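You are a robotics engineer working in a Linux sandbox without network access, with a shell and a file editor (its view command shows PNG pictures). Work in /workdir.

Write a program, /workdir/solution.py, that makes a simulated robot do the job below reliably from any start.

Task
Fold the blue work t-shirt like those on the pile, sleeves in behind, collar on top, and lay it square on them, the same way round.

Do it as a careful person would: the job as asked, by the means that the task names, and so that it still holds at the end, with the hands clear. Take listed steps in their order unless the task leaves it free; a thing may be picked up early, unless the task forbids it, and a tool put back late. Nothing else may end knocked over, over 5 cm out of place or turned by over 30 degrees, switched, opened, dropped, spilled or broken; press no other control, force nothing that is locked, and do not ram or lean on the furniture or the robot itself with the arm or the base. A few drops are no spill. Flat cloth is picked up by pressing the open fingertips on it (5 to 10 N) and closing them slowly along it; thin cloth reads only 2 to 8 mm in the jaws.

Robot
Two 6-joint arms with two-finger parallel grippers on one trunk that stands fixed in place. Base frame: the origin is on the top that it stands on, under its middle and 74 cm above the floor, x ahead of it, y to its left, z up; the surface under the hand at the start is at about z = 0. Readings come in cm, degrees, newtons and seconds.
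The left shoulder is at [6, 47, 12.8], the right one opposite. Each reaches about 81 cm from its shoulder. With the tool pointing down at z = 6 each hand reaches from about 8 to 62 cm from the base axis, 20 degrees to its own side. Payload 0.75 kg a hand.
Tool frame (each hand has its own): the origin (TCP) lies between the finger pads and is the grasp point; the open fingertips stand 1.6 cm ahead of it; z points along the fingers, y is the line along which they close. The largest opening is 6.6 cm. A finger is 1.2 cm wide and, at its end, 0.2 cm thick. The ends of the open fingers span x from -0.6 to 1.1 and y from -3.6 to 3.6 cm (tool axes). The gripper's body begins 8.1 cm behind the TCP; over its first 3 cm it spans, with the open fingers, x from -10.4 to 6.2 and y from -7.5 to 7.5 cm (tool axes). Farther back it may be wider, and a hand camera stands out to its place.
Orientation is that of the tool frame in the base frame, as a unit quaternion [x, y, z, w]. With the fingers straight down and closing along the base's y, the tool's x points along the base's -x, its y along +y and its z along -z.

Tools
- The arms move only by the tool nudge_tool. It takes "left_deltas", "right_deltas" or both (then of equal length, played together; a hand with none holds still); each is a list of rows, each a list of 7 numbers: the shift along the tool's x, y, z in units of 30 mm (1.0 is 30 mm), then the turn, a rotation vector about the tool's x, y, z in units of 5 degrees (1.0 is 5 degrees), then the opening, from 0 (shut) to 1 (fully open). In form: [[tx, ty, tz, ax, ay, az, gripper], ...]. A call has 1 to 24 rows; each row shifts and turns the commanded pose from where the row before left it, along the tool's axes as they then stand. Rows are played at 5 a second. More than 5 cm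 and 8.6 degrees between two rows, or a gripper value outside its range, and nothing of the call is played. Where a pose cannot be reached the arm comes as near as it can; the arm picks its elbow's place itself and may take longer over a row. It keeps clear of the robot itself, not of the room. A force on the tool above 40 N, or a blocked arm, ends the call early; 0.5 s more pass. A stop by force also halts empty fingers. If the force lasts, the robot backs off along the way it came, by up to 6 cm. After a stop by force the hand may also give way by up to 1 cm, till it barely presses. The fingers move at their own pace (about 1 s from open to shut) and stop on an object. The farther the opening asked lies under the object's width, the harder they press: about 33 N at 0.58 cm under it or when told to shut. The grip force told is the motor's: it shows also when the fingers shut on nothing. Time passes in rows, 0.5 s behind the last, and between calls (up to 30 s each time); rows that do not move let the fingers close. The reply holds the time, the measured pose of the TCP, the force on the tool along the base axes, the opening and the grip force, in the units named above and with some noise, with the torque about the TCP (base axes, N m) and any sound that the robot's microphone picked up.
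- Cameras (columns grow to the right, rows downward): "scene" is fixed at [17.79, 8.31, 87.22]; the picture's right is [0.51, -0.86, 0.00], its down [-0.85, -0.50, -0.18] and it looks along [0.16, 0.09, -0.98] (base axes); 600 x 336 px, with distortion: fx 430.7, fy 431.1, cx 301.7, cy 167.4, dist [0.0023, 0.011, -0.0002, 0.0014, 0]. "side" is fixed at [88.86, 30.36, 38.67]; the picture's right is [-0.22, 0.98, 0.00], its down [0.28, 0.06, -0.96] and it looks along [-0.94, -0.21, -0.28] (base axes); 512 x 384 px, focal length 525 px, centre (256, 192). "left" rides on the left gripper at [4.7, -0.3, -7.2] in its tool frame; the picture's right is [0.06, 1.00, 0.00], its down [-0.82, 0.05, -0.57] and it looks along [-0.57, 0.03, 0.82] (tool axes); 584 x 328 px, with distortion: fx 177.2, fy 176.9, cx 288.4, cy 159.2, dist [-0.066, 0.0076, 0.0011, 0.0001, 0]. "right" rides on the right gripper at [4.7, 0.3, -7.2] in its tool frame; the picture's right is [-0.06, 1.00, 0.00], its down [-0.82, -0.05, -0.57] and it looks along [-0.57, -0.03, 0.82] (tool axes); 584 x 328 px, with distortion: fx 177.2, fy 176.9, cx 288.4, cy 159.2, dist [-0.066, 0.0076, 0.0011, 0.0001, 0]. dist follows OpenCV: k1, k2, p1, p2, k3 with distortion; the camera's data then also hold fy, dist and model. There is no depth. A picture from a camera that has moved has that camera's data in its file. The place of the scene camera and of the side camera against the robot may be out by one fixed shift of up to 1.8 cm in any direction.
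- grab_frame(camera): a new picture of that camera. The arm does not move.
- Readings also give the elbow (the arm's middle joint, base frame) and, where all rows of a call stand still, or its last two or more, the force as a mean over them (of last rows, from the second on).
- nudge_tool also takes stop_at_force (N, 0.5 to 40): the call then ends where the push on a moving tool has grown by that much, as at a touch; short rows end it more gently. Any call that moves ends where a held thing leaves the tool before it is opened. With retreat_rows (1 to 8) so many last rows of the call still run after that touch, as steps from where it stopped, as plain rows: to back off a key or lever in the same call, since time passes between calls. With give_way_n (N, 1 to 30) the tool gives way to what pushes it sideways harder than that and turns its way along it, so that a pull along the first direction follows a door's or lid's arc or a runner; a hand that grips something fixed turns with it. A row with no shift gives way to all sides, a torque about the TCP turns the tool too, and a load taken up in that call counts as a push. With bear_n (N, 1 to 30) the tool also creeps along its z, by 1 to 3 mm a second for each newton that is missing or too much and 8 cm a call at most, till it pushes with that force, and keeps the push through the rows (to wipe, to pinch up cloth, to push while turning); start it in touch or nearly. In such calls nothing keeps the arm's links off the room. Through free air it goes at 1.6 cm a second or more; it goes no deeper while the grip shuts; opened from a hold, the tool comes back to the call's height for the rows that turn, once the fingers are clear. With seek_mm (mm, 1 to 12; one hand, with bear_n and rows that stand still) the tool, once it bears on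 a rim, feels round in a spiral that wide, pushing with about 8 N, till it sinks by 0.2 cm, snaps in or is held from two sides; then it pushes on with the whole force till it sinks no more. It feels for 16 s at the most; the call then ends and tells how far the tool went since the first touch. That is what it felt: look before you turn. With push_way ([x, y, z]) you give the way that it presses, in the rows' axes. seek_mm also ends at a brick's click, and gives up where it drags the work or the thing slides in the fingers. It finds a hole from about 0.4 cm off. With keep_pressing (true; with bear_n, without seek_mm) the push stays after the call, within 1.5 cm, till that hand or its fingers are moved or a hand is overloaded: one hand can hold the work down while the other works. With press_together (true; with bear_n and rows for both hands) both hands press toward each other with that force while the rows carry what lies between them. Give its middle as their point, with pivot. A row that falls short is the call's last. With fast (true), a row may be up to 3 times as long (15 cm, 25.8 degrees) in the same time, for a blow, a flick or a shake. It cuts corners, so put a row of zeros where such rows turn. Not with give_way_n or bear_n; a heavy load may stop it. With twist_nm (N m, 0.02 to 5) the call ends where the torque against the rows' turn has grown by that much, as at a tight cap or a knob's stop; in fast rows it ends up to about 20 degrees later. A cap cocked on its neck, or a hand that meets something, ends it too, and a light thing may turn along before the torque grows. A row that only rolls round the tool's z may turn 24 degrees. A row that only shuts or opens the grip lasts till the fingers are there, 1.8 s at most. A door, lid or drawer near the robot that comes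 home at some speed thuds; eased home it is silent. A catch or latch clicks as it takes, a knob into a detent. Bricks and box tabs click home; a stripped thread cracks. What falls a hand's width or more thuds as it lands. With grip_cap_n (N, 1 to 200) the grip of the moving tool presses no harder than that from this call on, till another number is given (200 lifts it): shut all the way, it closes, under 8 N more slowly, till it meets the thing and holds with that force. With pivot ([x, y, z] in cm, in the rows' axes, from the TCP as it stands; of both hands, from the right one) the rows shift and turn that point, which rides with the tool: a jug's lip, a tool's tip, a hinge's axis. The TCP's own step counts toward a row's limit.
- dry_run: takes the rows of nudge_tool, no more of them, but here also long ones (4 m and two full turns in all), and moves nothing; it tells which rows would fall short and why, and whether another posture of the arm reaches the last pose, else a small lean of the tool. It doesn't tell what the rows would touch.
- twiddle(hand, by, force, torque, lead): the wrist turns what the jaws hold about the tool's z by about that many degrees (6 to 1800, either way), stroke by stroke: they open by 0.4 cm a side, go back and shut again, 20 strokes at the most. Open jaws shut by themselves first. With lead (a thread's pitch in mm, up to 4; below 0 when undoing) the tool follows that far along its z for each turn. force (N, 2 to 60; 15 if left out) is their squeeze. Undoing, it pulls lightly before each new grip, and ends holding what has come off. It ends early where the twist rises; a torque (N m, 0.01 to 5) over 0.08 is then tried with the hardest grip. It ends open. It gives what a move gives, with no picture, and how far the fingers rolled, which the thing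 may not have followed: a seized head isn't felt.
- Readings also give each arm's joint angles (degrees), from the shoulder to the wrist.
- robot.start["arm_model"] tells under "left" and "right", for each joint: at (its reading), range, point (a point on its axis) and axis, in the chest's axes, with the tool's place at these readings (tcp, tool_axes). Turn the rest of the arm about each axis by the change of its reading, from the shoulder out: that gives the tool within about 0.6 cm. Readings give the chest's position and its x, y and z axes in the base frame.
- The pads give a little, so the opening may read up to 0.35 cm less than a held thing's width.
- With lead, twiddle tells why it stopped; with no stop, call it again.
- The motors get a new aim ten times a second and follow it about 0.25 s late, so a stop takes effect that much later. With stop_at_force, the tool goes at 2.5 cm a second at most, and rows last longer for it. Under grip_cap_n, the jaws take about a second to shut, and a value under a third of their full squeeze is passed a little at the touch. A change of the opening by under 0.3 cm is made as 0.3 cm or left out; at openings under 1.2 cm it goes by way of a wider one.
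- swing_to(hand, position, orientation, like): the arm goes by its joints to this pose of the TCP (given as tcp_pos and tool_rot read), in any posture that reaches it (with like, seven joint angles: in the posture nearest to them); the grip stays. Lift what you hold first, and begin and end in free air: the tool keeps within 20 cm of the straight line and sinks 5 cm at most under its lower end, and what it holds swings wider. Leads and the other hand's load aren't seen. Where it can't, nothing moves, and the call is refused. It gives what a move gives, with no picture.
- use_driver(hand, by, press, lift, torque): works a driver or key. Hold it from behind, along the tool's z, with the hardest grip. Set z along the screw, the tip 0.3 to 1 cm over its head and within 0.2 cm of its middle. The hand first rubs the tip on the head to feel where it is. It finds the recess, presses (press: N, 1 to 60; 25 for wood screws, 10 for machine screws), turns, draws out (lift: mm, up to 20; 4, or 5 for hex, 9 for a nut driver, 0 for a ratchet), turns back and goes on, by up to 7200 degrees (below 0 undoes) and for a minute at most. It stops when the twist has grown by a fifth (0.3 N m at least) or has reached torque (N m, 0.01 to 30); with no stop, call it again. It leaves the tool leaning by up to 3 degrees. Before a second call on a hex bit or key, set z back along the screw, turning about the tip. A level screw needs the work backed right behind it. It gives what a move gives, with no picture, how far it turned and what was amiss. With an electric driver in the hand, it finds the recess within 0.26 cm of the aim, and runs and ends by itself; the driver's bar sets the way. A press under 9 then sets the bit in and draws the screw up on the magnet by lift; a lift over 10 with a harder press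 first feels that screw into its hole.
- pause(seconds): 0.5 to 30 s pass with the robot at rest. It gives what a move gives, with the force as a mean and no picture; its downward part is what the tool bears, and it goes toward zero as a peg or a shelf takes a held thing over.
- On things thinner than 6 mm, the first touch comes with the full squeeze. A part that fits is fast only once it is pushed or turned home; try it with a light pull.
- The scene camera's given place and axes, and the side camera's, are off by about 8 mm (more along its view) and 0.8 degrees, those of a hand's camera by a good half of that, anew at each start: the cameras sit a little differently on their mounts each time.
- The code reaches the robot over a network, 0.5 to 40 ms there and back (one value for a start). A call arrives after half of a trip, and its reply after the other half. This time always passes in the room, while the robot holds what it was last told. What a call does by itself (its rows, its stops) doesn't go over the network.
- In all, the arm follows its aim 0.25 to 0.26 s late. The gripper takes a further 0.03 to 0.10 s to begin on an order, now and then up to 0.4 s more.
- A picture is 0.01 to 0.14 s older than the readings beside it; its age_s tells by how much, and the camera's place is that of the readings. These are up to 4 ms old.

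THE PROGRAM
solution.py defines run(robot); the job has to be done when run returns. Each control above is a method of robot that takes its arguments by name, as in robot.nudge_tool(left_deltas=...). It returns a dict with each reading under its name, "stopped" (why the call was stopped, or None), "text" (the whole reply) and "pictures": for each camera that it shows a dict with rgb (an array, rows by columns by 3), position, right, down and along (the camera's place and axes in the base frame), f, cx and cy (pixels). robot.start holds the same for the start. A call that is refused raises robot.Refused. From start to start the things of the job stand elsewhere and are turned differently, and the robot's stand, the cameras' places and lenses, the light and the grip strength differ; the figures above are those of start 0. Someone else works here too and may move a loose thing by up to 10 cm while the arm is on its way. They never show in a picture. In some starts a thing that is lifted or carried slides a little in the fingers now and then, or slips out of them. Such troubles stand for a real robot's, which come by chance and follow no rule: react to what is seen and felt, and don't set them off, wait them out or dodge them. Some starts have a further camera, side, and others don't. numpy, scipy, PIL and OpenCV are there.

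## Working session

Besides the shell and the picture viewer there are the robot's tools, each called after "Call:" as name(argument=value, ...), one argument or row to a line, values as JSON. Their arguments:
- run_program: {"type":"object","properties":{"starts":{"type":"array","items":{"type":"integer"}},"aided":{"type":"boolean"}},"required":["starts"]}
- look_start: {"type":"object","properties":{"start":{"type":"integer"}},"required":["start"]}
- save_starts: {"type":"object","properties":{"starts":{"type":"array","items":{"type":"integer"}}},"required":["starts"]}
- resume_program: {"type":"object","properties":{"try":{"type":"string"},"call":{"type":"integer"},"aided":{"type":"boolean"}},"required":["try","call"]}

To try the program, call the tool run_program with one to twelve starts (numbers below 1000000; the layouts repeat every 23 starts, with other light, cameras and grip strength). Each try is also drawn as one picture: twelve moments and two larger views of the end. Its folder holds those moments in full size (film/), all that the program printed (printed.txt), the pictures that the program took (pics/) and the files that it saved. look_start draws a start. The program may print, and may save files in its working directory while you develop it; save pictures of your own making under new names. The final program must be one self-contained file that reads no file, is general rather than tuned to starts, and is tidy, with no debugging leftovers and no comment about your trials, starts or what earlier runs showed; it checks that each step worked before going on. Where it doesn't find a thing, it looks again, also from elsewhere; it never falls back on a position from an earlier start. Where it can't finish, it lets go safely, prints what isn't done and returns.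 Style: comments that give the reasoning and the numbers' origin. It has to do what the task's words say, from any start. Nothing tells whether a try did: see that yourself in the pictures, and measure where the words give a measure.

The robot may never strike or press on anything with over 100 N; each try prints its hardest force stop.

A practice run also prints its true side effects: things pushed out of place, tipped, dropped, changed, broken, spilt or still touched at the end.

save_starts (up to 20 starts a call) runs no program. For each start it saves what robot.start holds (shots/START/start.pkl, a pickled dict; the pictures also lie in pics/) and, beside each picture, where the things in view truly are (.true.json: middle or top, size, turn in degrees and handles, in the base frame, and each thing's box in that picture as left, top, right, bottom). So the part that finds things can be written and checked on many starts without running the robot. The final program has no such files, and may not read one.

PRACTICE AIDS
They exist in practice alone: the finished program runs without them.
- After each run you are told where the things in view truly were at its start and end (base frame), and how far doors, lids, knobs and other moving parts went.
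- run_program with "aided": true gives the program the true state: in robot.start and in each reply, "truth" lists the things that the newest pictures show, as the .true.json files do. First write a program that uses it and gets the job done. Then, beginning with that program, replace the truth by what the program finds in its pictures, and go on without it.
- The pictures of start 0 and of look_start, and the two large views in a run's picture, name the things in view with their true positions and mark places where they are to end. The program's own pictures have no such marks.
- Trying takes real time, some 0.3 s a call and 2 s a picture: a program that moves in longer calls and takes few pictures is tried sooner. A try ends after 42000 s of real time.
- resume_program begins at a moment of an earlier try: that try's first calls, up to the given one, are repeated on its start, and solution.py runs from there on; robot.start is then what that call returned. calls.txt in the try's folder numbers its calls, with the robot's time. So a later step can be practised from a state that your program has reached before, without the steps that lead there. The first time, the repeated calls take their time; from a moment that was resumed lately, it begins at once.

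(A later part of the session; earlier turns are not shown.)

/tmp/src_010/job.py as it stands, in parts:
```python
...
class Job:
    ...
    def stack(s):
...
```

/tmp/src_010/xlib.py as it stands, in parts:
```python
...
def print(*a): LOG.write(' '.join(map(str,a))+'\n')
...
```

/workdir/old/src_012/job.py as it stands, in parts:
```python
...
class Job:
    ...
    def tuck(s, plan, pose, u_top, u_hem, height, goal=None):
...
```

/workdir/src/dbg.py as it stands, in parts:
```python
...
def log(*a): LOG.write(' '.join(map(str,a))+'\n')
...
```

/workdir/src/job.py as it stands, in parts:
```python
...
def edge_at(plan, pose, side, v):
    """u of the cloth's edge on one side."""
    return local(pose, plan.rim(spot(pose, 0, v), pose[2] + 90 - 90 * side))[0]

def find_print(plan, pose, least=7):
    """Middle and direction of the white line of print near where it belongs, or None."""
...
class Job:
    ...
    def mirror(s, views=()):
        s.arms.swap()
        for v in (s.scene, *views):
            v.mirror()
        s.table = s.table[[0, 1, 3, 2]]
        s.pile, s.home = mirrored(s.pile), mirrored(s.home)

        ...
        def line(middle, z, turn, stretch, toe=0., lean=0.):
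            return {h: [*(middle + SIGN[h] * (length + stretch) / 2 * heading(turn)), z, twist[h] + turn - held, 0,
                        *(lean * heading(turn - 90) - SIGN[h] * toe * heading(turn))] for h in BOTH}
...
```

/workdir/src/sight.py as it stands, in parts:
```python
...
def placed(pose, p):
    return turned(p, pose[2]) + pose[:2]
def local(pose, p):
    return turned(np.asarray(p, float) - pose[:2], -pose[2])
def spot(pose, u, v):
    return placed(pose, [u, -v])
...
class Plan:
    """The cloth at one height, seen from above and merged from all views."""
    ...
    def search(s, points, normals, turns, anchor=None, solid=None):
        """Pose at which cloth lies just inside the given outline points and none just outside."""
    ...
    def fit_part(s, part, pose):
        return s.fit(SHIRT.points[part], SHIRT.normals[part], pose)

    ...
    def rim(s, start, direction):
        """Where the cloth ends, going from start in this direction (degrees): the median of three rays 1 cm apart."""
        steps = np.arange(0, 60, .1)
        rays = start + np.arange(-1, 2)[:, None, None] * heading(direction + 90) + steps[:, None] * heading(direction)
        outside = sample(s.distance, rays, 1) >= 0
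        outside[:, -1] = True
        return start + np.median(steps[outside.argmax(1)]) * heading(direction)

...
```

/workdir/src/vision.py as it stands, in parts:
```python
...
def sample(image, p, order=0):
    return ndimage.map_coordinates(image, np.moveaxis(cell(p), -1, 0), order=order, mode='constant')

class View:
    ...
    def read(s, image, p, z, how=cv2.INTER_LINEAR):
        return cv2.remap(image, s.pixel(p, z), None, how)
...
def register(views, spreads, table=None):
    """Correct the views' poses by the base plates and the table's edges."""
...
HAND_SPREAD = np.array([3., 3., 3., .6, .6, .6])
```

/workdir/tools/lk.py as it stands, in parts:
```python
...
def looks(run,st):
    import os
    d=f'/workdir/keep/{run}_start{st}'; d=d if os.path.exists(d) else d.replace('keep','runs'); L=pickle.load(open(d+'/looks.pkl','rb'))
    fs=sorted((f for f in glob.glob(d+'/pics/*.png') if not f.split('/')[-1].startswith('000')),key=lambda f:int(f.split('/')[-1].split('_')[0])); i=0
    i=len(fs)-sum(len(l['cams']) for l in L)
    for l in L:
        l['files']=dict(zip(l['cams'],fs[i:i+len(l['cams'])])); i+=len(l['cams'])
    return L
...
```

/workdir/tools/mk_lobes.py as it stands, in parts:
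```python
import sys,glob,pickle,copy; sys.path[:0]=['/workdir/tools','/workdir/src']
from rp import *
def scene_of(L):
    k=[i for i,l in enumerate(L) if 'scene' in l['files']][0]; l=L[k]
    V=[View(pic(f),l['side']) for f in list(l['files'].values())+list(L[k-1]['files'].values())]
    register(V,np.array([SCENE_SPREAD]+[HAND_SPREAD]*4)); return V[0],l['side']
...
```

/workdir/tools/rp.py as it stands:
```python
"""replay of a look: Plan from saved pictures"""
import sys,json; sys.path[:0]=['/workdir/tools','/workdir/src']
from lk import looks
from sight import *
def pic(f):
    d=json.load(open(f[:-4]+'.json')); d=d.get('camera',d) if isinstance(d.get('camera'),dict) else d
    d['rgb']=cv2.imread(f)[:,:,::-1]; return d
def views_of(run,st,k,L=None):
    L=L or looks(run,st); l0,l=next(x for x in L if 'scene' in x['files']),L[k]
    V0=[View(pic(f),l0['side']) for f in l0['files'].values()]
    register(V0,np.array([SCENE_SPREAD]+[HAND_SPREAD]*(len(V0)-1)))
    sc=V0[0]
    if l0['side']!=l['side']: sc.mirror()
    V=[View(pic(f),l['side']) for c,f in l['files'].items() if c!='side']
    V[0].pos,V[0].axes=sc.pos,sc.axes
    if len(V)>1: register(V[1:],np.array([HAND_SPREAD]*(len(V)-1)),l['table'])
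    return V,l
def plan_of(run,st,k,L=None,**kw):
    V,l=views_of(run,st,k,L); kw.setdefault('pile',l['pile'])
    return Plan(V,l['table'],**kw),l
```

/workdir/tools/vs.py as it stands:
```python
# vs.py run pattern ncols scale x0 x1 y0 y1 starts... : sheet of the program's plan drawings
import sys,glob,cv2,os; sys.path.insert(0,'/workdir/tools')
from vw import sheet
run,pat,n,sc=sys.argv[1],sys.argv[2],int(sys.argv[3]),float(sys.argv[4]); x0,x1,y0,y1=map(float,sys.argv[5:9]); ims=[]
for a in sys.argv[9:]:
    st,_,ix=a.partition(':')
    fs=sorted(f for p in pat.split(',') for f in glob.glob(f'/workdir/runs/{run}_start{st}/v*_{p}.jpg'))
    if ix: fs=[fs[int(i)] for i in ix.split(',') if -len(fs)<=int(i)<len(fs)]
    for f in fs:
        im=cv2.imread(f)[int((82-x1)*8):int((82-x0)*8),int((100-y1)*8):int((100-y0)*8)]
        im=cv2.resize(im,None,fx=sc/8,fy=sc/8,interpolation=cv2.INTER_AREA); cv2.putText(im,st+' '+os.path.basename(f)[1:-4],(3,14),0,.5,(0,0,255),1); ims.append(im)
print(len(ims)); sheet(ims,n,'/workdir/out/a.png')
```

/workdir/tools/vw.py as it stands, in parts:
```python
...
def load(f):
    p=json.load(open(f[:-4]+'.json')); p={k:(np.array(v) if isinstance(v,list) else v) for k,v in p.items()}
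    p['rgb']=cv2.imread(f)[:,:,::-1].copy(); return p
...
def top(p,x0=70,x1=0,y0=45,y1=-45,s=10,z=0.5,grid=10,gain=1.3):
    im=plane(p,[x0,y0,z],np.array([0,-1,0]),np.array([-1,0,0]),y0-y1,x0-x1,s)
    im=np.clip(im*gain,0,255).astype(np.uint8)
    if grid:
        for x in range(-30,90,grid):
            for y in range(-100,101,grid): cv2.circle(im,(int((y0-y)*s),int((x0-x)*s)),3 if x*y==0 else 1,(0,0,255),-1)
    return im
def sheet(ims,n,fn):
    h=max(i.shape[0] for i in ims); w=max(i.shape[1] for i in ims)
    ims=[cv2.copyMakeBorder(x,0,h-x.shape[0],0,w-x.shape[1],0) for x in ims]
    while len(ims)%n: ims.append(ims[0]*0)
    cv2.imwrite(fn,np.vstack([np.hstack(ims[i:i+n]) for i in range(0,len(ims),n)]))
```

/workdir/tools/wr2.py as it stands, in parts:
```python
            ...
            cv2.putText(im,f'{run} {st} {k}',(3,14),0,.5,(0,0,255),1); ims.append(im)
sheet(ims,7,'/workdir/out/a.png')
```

```bash
cd /workdir; cat > tools/fc.py <<'E'
import sys,pickle,numpy as np,re,glob
sys.path.insert(0,'/workdir/src')
from sight import local,wrap
for d in sorted(sum((glob.glob(f'/workdir/keep/{r}_start*') for r in sys.argv[1:]),[])):
    L=pickle.load(open(d+'/looks.pkl','rb')); log=open(d+'/log.txt').read()
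    slab=None
    for i,l in enumerate(L):
        t=l['truth']
        if 'slab2' in t or 'slab2.0' in t: slab=t.get('slab2',t.get('slab2.0'))
        if l['tag'] in('far','before','done') and slab and 'tee' in t:
            p=np.r_[slab['centre'][:2],slab['yaw']]; te=t['tee']; sd=l['side']
            f=lambda q:np.round(local(p,np.array(q)[:2])*[sd,1],1).tolist()
            c=sorted([f(q) for q in te['corners']],key=lambda q:(q[1]<0,q[0]))
            pre=log[:log.index(f'# {i} {l["tag"]}')]
            ink=eval(re.findall(r"doubled .*'ink': (\[.*?\])",pre)[-1]); sh=re.findall(r"doubled .*'shift': ([-\d.]+)",pre)
            m=re.search(rf"# {i} far .*'reach': (\[.*?\]), 'slant': ([-\d.]+)(?:, 'rough': ([\d.]+))?",log)
            lay=re.findall(r'# lay \d (.*)',pre)[-1]
            print(d[14:].replace('start',''),l['tag'],*( [f'ink{ink[2]} sh{sh[-1] if sh else ""}',lay,*m.groups()] if m else []),'| top',te['top_z'],'n',f(te['neck']),'c',str(c[1::2] if m else c).replace(' ',''))
print({k:v for k,v in te.items()}); print(slab)
E
python tools/fc.py 028 | cut -c1-420; for d in keep/02[3458]_start*; do grep -hE "# cross|doubled" $d/log.txt | sed -E "s/.*# cross -14.0/\nA/; s/.*# cross 14.0/B/; s/.*doubled.*'length': ([0-9.]+).*/L \1/" | tr '\n' ' ' | sed 's/ A/\nA/g' | grep " L " | sed "s#^#$(basename $d) #" | cut -c1-100; done
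```

```text
028_102 far ink1.93 sh0.5 [0.3, -3.5] 1.5 [14.44, 15.24] 1.78 3.87 | top 11.7 n [-0.3, 16.1] c [[14.6,13.5],[11.4,-17.6]]
028_102 far ink1.93 sh0.5 [0.9, -4.6] -0.8 [13.0, 15.11] -6.24 8.36 | top 13.1 n [0.3, 15.0] c [[12.3,12.7],[11.1,-18.6]]
028_102 far ink1.93 sh0.5 [0.5, -5.5] 2.5 [13.93, 13.13] 0.42 3.64 | top 10.8 n [0.3, 16.2] c [[14.8,13.3],[12.4,-17.8]]
028_102 far ink1.93 sh0.5 [1.3, -3.9] 1.2 [14.28, 15.39] 0.7 4.67 | top 12.8 n [0.7, 16.0] c [[14.0,13.0],[11.2,-17.1]]
028_102 before | top 12.7 n [0.9, 16.1] c [[-13.6,14.6],[14.1,12.9],[-15.5,-16.3],[11.3,-17.1]]
028_102 done | top 11.4 n [1.2, 16.2] c [[-13.3,14.6],[14.2,12.8],[-15.5,-16.3],[11.5,-17.2]]
028_106 far ink2.79 sh2.5 [0.3, -3.5] 1.5 [13.71, 14.42] 0.77 3.19 | top 10.1 n [-0.2, 15.7] c [[14.7,14.5],[13.0,-17.9]]
028_106 before | top 10.1 n [0.0, 15.6] c [[-14.9,12.8],[14.9,14.4],[-12.6,-18.4],[13.1,-18.1]]
028_106 done | top 9.9 n [0.2, 15.4] c [[-14.6,12.9],[15.1,14.3],[-12.6,-18.4],[13.6,-17.2]]
028_108 far ink1.77 sh0.5 [0.3, -3.5] 1.5 [14.85, 14.27] -3.58 3.05 | top 11.3 n [1.2, 15.6] c [[14.8,14.5],[12.5,-17.1]]
028_108 before | top 11.1 n [1.4, 15.6] c [[-13.3,14.5],[14.9,14.5],[-13.1,-17.9],[12.5,-17.1]]
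028_108 done | top 9.8 n [1.5, 15.6] c [[-13.2,14.5],[15.0,14.5],[-13.1,-17.9],[14.0,-15.9]]
028_112 far ink-0.02 sh-0.2 [0.3, -3.5] 1.5 [14.95, 14.53] 1.11 2.8 | top 11.0 n [-0.9, 17.2] c [[15.1,16.0],[14.8,-11.1]]
028_112 far ink-0.02 sh-0.2 [0.0, -3.7] -0.3 [13.53, 14.31] 1.22 3.8 | top 11.0 n [-0.3, 17.0] c [[14.1,14.1],[13.3,-15.0]]
028_112 before | top 10.9 n [-0.2, 17.1] c [[-15.6,13.3],[14.2,14.1],[-12.8,-17.7],[13.3,-15.1]]
028_112 done | top 10.0 n [-0.1, 16.9] c [[-15.4,13.3],[14.4,14.0],[-12.7,-17.8],[13.8,-14.5]]
028_113 far ink1.99 sh-1.3 [0.3, -3.5] 1.5 [14.89, 14.07] -3.38 3.16 | top 12.5 n [-0.0, 15.8] c [[13.4,17.4],[13.0,-13.1]]
028_113 before | top 12.5 n [0.1, 15.8] c [[-12.5,17.5],[13.4,17.4],[-14.4,-16.0],[13.0,-13.1]]
028_113 done | top 11.5 n [0.1, 15.8] c [[-12.5,17.5],[13.5,17.3],[-14.4,-16.0],[12.8,-13.2]]
028_126 far ink-0.54 sh-2.9 [0.3, -3.5] 1.5 [14.45, 14.77] -3.1 3.7 | top 12.8 n [-0.4, 15.7] c [[13.8,15.7],[13.7,-14.9]]
028_126 before | top 12.6 n [-0.3, 15.7] c [[-14.8,14.9],[13.9,15.7],[-12.4,-18.5],[13.7,-14.9]]
028_126 done | top 10.1 n [-0.1, 15.6] c [[-14.7,14.9],[14.1,15.6],[-12.4,-18.5],[14.6,-15.0]]
028_96 far ink3.53 sh-4.0 [0.3, -3.5] 1.5 [14.24, 14.2] 6.87 5.4 | top 10.9 n [-1.6, 16.6] c [[13.5,15.8],[14.0,-7.8]]
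028_96 far ink3.53 sh-4.0 [2.3, -3.2] -3.0 [13.76, 15.17] -4.87 10.47 | top 12.1 n [-0.9, 15.5] c [[14.0,14.5],[12.4,-14.6]]
028_96 far ink3.53 sh-4.0 [1.4, -4.2] -0.6 [13.99, 13.66] 2.1 6.14 | top 11.7 n [-1.2, 16.4] c [[13.6,16.8],[9.6,-17.4]]
028_96 far ink3.53 sh-4.0 [2.7, -3.3] -3.0 [13.76, 15.19] -5.93 8.66 | top 12.0 n [-0.7, 15.3] c [[14.0,13.9],[9.7,-19.0]]
028_96 far ink3.53 sh-4.0 [1.4, -4.3] 0.1 [14.1, 15.95] 4.41 4.96 | top 11.4 n [-1.3, 16.2] c [[14.6,16.9],[12.7,-14.4]]
028_96 far ink3.53 sh-4.0 [2.9, -6.3] -3.0 [14.49, 13.0] -1.25 10.22 | top 11.1 n [-0.9, 15.8] c [[13.6,15.0],[10.6,-15.1]]
028_96 before | top 11.1 n [-0.7, 15.7] c [[-15.8,12.0],[13.7,15.1],[-12.6,-18.4],[10.7,-15.2]]
028_96 done | top 10.5 n [-0.6, 15.9] c [[-15.8,12.1],[13.8,15.1],[-12.6,-18.4],[10.8,-14.9]]
028_96 far ink0.16 sh-4.0 [0.3, -3.5] 1.5 [14.4, 14.03] -6.53 3.84 | top 12.3 n [1.6, 15.2] c [[14.2,11.9],[12.4,-16.0]]
028_96 far ink0.16 sh-4.0 [-2.0, -3.0] 5.0 [15.09, 13.63] -1.87 3.69 | top 11.3 n [-0.5, 10.0] c [[14.1,14.8],[12.9,-15.3]]
028_96 far ink0.16 sh-4.0 [-3.5, -2.0] 5.0 [14.11, 13.0] 1.85 4.31 | top 12.1 n [1.3, 12.9] c [[10.4,14.4],[13.0,-12.6]]
028_96 far ink0.16 sh-4.0 [-2.4, -0.2] 2.7 [13.92, 15.56] -3.06 4.22 | top 11.2 n [0.1, 14.1] c [[13.2,13.7],[14.5,-13.4]]
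028_96 before | top 11.1 n [0.1, 14.1] c [[-12.7,11.9],[13.3,13.7],[-13.2,-18.0],[14.6,-13.4]]
028_96 done | top 10.9 n [0.3, 14.1] c [[-12.6,11.9],[13.6,13.5],[-13.3,-18.0],[15.1,-13.1]]
028_97 far ink0.89 sh-1.3 [0.3, -3.5] 1.5 [14.86, 14.97] -2.17 4.65 | top 11.6 n [0.7, 17.1] c [[14.8,15.2],[14.1,-15.0]]
028_97 far ink0.89 sh-1.3 [-0.8, -4.2] 1.5 [14.54, 14.67] -2.23 3.8 | top 11.1 n [0.4, 13.9] c [[13.6,15.5],[12.9,-16.9]]
028_97 before | top 11.0 n [0.3, 14.0] c [[-11.6,14.8],[13.5,15.6],[-12.2,-18.9],[14.0,-15.9]]
028_97 done | top 10.2 n [0.3, 14.0] c [[-11.5,14.8],[13.5,15.6],[-12.2,-18.9],[14.2,-16.0]]
{'name': 'blue work t-shirt', 'centre': [38.7, 25.9, 7.1], 'corners': [[26.5, 42.6, 6.8], [25.8, 8.9, 7.4], [52.2, 11.8, 8.4], [51.5, 43.4, 6.7]], 'top_z': 10.2, 'own_corners': [[32.9, 39.8, 6.0], [40.2, 38.3, 6.1], [35.7, 28.5, 6.0], [38.3, 32.2, 6.5]], 'lies_open': 0.29, 'neck': [38.3, 41.8, 6.0]}
{'name': 'folded blue t-shirt', 'centre': [30.9, 70.3, 4.9], 'size': [28.6, 37.2, 2.0], 'yaw': 84.0, 'tilt': 0, 'foot_top_z': [3.9, 5.9]}
023_start103 L 36.32 L 36.28 
023_start24 L 37.01 L 36.83 
023_start25 L 38.61 L 38.55 
023_start27 L 36.26 L 36.28 
023_start37 L 36.29 L 36.25 
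023_start39 L 37.97 L 37.97 
023_start40 L 37.0 L 36.9 
023_start41 L 39.55 L 39.43 
024_start47 A [64.2, 11.3, 31.0] B [64.4, 11.5, 31.2] L 33.56 L 33.47 
024_start48 A [62.0, 12.0, 30.9] B [63.1, 11.0, 30.7] L 35.65 L 35.6 
024_start55 A [63.4, 11.5, 30.9] B [63.5, 11.5, 30.9] L 33.71 L 33.59 
024_start56 A [62.9, 9.3, 30.3] B [62.1, 9.1, 29.5] L 34.62 L 34.52 
024_start58 A [64.2, 11.4, 31.1] B [62.7, 11.4, 30.9] L 34.22 L 34.15 
024_start60 A [58.0, 9.4, 29.1] B [62.6, 10.4, 30.1] L 35.14 L 35.17 
024_start62 A [64.4, 11.0, 30.9] B [63.1, 11.7, 30.9] L 34.45 L 34.2 
024_start62 A [63.9, 10.9, 30.9] B [65.1, 11.4, 31.1] L 35.34 L 35.24 
025_start69 A [60.5, 11.0, 31.4] B [62.8, 11.4, 31.6] L 34.83 L 34.84 
025_start70 A [63.0, 11.6, 31.6] B [63.9, 10.9, 31.6] L 35.51 L 35.41 
025_start71 A [62.3, 11.5, 31.6] B [63.0, 11.0, 31.4] L 35.65 L 35.6 
025_start71 A [64.0, 11.0, 31.6] B [64.9, 11.5, 31.9] L 36.4 L 36.26 
025_start72 A [64.6, 11.5, 31.9] B [64.1, 12.0, 32.2] L 36.05 L 35.88 
025_start76 A [63.9, 11.9, 32.0] B [62.8, 11.4, 31.6] L 35.13 L 34.73 
025_start78 A [63.7, 11.9, 31.8] B [64.3, 11.3, 31.7] L 33.71 L 33.6 
025_start78 A [64.4, 11.1, 31.6] B [65.4, 12.3, 32.7] L 36.38 L 36.32 
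025_start81 A [62.6, 11.8, 31.6] B [63.2, 11.0, 31.4] L 35.41 L 35.37 
025_start86 A [64.7, 11.9, 32.3] B [64.2, 10.7, 31.6] L 35.17 L 34.98 
025_start87 A [62.2, 10.9, 31.3] B [63.8, 12.4, 31.9] L 34.87 L 34.75 
025_start91 A [62.9, 12.0, 31.6] B [64.4, 11.2, 31.6] L 34.47 L 34.36 
028_start102 A [62.8, 11.2, 31.6] B [61.9, 12.1, 31.6] L 35.42 L 35.26 
028_start106 A [59.5, 11.6, 31.6] B [60.0, 12.3, 31.6] L 34.96 L 35.09 
028_start108 A [62.1, 10.0, 30.4] B [64.3, 9.8, 31.6] L 36.74 L 36.62 
028_start112 A [61.9, 10.5, 30.9] B [64.7, 11.4, 31.8] L 34.79 L 34.69 
028_start113 A [62.8, 11.5, 31.6] B [64.0, 11.2, 31.6] L 33.85 L 33.9 
028_start126 A [63.6, 11.9, 31.7] B [64.1, 11.2, 31.6] L 34.55 L 34.49 
028_start96 A [61.8, 9.2, 29.9] B [59.5, 7.8, 28.2] L 35.07 L 35.04 
028_start96 A [64.8, 11.9, 32.3] B [64.9, 11.3, 31.7] L 36.32 L 36.25 
028_start97 A [63.9, 12.9, 32.0] B [63.7, 11.1, 31.6] L 37.05 L 37.04 
```

```bash
cd /workdir; grep -A14 "def see_doubled" bak/src_025/job.py | cut -c1-200; cat > tools/sk.py <<'E'
import sys,pickle,numpy as np,re,glob
sys.path[:0]=['/workdir/tools','/workdir/src']
from rp import *
from mk_lobes import scene_of
import os; os.chdir('/tmp')
from job import find_print,edge_at,U,V
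from vw import sheet
import dbg
ims=[]
for d in sorted(glob.glob('/workdir/keep/02[58]_start*')):
    run,st=d[14:].split('_start'); L=looks(run,st); log=open(d+'/log.txt').read(); sc=None
    for k,l in enumerate(L):
        if l['tag']=='tuck': tuck=l; done=False
        if l['tag']=='doubled' and not done:
            done=True
            if sc is None: sc,s0=scene_of(L)
            Vs=[View(pic(f),l['side']) for f in l['files'].values()]; Vs[0].pos,Vs[0].axes=sc.pos,sc.axes
            if l['side']!=s0: Vs[0].mirror()
            register(Vs[1:],np.array([HAND_SPREAD]*2),l['table'])
            p=Plan(Vs,l['table'],.7,l['pile']); pose=np.array(eval(re.search(rf"# {k} doubled {{'pose': (\[.*?\])",log)[1]))
            ink=find_print(p,pose); top=p.fit_part((np.abs(U)<20)&(V<7),pose)[0]; b=np.r_[top[:2],(ink[2]+top[2])/2]
            ls=[-local(b,p.rim(spot(b,u,22),b[2]-90))[1] for u in (-18,-12,0,12,18)]
            print(run,st,'mirrored' if tuck['side']!=l['side'] else 'plain   ','AB'[l['side']<0],np.round(ls,1),'skew',round(ls[3]-ls[1],1),'top-ink',round(top[2]-ink[2],1),'edges',np.round([edge_at(p,b,s,ls[2]-4) for s in(-1,1)],1))
            g=np.stack(np.meshgrid(np.arange(-40,40,.25),-np.arange(-4,42,.25)),-1)
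            im=np.dstack([sample(p.rgb[...,c],placed(b,g),1) for c in (2,1,0)]); im=np.clip(im*330,0,255).astype(np.uint8).copy()
            cv2.line(im,(0,160),(320,160),(0,0,255),1); cv2.putText(im,f"{run} {st} {'M' if tuck['side']!=l['side'] else ''}",(3,14),0,.5,(0,0,255),1); ims.append(im)
sheet(ims,5,'/workdir/out/a.png')
E
python tools/sk.py
```

```text
    def see_doubled(s, views, guess):
        """Pose of the doubled shirt's neck, its length, and the two places to take it by."""
        plan = Plan(views, s.table, .7, s.pile)
        ends = [plan.rim(spot(guess, u, 22), guess[2] - 90) for u in (-12, 12)]
        pose = np.r_[guess[:2], angle(ends[1] - ends[0])]
        ink = find_print(plan, pose)
        if ink is None:
            note('doubled', plan)  # DBG
            raise Stopped('the chest is not on top')
        pose[:2] = ink[:2] - turned([INK_U * s.arms.side, -INK_V], pose[2])
        top, share = plan.fit_part((np.abs(U) < 16) & (V < 7), pose)
        length = -local(pose, np.mean(ends, 0))[1]
        foot = spot(pose, np.clip(edge_at(plan, pose, 1, length - 3) - HALF_BODY, -2.5, 2.5), length)
        neck = top[:2] if share > .7 else pose[:2]
        raw = pose  # DBG
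025 69 mirrored A [35.3 35.3 34.9 34.4 34.2] skew -0.9 top-ink -0.3 edges [-24.   21.2]
025 70 plain    A [34.6 35.5 35.7 35.6 35.5] skew 0.1 top-ink -0.5 edges [-21.7  24.7]
025 71 plain    B [34.5 35.  35.8 36.4 36.7] skew 1.4 top-ink 1.3 edges [-21.5  23.9]
025 71 mirrored B [36.5 36.8 36.3 35.9 35.4] skew -0.9 top-ink 1.5 edges [-21.7  21.6]
025 72 plain    B [35.9 36.2 36.6 35.9 35.6] skew -0.3 top-ink 3.3 edges [-20.7  22.9]
025 76 plain    A [36.3 36.  35.  34.1 34.8] skew -1.9 top-ink -0.2 edges [-21.   23.2]
025 78 plain    A [35.1 35.  34.  32.7 32.1] skew -2.3 top-ink -3.8 edges [-21.3  23.1]
025 78 mirrored A [36.4 36.5 36.6 36.  35.1] skew -0.5 top-ink 0.1 edges [-24.4  19.8]
025 81 plain    B [33.9 34.6 35.5 36.2 36.3] skew 1.6 top-ink -0.4 edges [-20.8  24.3]
025 86 plain    A [34.  35.1 35.6 35.1 35.5] skew 0.0 top-ink 0.7 edges [-21.3  23.8]
025 87 plain    B [33.7 34.7 35.  35.  34.8] skew 0.3 top-ink -2.5 edges [-19.9  25.1]
025 91 plain    A [35.3 35.2 34.8 33.8 33.4] skew -1.4 top-ink -2.8 edges [-22.1  22. ]
028 102 plain    A [34.1 35.  35.8 35.9 35.7] skew 0.9 top-ink 0.5 edges [-19.5  22.9]
028 106 plain    B [33.9 34.3 35.3 36.1 36.3] skew 1.8 top-ink 2.7 edges [-21.5  24.3]
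028 108 plain    A [35.5 36.6 37.2 37.1 36.8] skew 0.5 top-ink -0.0 edges [-21.8  22.9]
028 112 plain    A [34.  34.7 35.2 34.8 34.5] skew 0.1 top-ink 0.9 edges [-23.2  23. ]
028 113 mirrored A [34.8 35.5 36.4 37.1 37.2] skew 1.6 top-ink 3.9 edges [-25.2  21.7]
028 126 plain    A [34.9 35.5 35.4 34.3 34.2] skew -1.2 top-ink -1.0 edges [-22.5  22. ]
028 96 plain    A [35.1 35.5 35.5 34.9 35.5] skew -0.6 top-ink -1.3 edges [-22.7  20. ]
028 96 plain    A [37.8 37.3 36.8 35.6 36.1] skew -1.7 top-ink 0.1 edges [-24.8  21.5]
028 97 mirrored A [36.4 36.9 37.4 37.1 36.9] skew 0.2 top-ink -0.0 edges [-24.   21.6]
```

View /workdir/out/a.png

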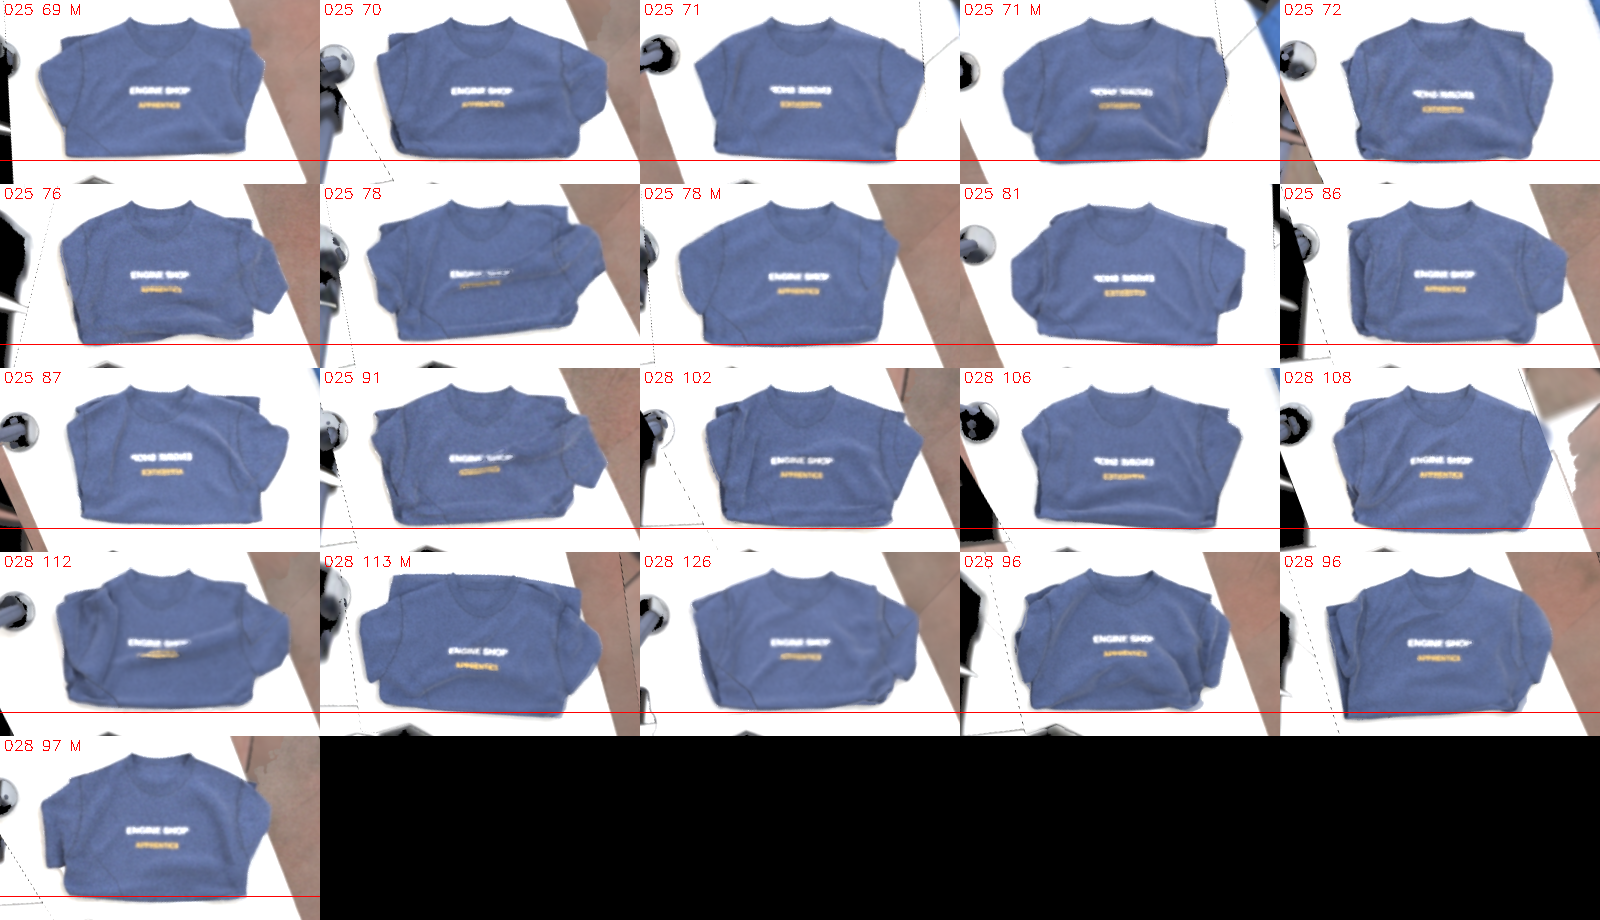

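```bash
cd /workdir; grep -A16 "    def trail" src/job.py; grep -A12 " lobe2 " keep/028_start100/log.txt | head -16 | cut -c1-210; python tools/vs.py 028 lobe1 9 2.6 0 78 -42 42 96 97 98 100 102 106 108 126 130
```

```text
    def trail(s, span):
        a, y, far = s.arms, s.middle(6), min(s.far_edge() + 7, 67)
        a.go(s.pair(22, y, 50, span), {'rows': 2}, *[s.pair(x, y, z, span) for x, z in ((40, 30), (56, 12), (far, 6))], step=4.9)
        a.check(BOTH)
        found = s.find_shoulder()
        a.go(*[s.pair(far - back, s.middle(6), z, span - slack) for back, z, slack in ((8, 13, 2), (18, 14, 4), (19, 5, 20))], step=6)
        a.release([P])
        return found

    def hang_by_side(s, holds):
        """Lifts the shirt by one side and gives the span to hold it at. If that is not a side's length, P lets go."""
        s.arms.pinch(holds, gap=.9 if len(holds) == 1 else .75)
        span = s.stretch(46, s.middle(), 54, 50, 4, 66)
        if 49 < span < 64.7:
            return span - 1
        s.arms.release([P], up=4)

  # 5 lobe2 {'pose': [41.47, 24.75, 38.1], 'share': 0.0, 'back': 1.0} area 1000 dots [[32.3, 8.6]]
t=60.5 w=466 n=7 P[42.7, 21.1, 5.0, -39.8] t0 e[-0.1, 0.2, 0.2] F[-8.0, 5.0, 1.0] o0.42 N[42.7, -33.1, 5.0, 26.6] t0 e[0.2, -0.2, 0.5] F[2.0, 0.0, 5.0] o0.3
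t=62.4 w=500 n=7 P[42.7, 21.1, 17.0, -39.8] t0 e[0.1, 0.2, -1.2] F[2.0, -2.0, -5.0] o2.92
t=71.4 w=650 n=14 P[33.8, 1.7, 1.0, -23.7] t0 e[0.1, -0.6, 0.9] F[2.0, -6.0, 11.0] o0.47
t=74.0 w=693 n=9 P[46.0, 23.2, 54.0, -30.8] t67 e[0.5, -0.6, -1.2] F[6.0, -3.0, 1.0] o0.42 N[46.0, -26.8, 54.0, 26.7] t64 e[0.5, 0.3, -1.0] F[-0.0, -1.0, -7.0] o0.28
t=74.7 w=705 n=1 P[46.0, 25.2, 54.0, -30.8] t66 e[0.4, -0.8, -0.9] F[8.0, -5.0, 5.0] o0.42 N[46.0, -28.8, 54.0, 26.7] t63 e[0.6, 0.5, -0.7] F[3.0, 2.0, -2.0] o0.28
t=75.5 w=715 n=1 P[46.0, 27.2, 54.0, -30.8] t65 e[0.3, -1.0, -0.6] F[10.0, -7.0, 12.0] o0.45 N[46.0, -30.8, 54.0, 26.7] t62 e[0.3, 0.7, -0.3] F[11.0, 7.0, 13.0] o0.3
t=76.2 w=722 n=1 P[46.0, 29.2, 54.0, -30.8] t63 e[0.1, -1.7, -0.7] F[10.0, -10.0, 10.0] o0.45 N[46.0, -32.8, 54.0, 26.7] t62 e[0.2, 1.5, -0.7] F[6.0, 7.0, 2.0] o0.3
  # span 58.9
t=81.5 w=787 n=23 P[70.0, 26.9, 7.0, -30.8] t35 e[-0.6, -0.8, -0.2] F[-19.0, 5.0, 1.0] o0.42 N[70.0, -30.9, 7.0, 26.7] t32 e[-0.3, 0.7, -0.2] F[2.0, 1.0, 3.0] o0.28
  # truth {'centre': [53.3, 2.5, 0.3], 'own_corners': [[35.4, -28.9, 0.2], [71.7, -29.2, 2.6], [59.8, 16.8, -1.6], [25.1, 18.8, 0.1]], 'neck': [58.8, 32.8, -0.6], 'lies_open': 0.74, 'top_z': 6.5, 'corners': [[2
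  # 6 other {'pose': [58.36, 34.09, -4.04], 'share': 0.87, 'top': 0.99, 'surely': 0.0} area 1433 dots [[40.7, 28.2], [35.0, -27.8]]
  # ink 16.75 0.6
--
  # 9 lobe2 {'pose': [37.51, 13.05, 56.33], 'share': 0.0, 'back': 1.0} area 1107 dots [[33.9, -5.2]]
t=150.3 w=1813 n=7 P[42.7, 33.9, 5.0, -26.6] t0 e[0.0, -0.4, 0.4] F[1.0, -1.0, 5.0] o0.2 N[42.7, -21.9, 5.0, 39.8] t0 e[0.1, -0.2, 0.2] F[-3.0, -1.0, 4.0] o0.35
38
```

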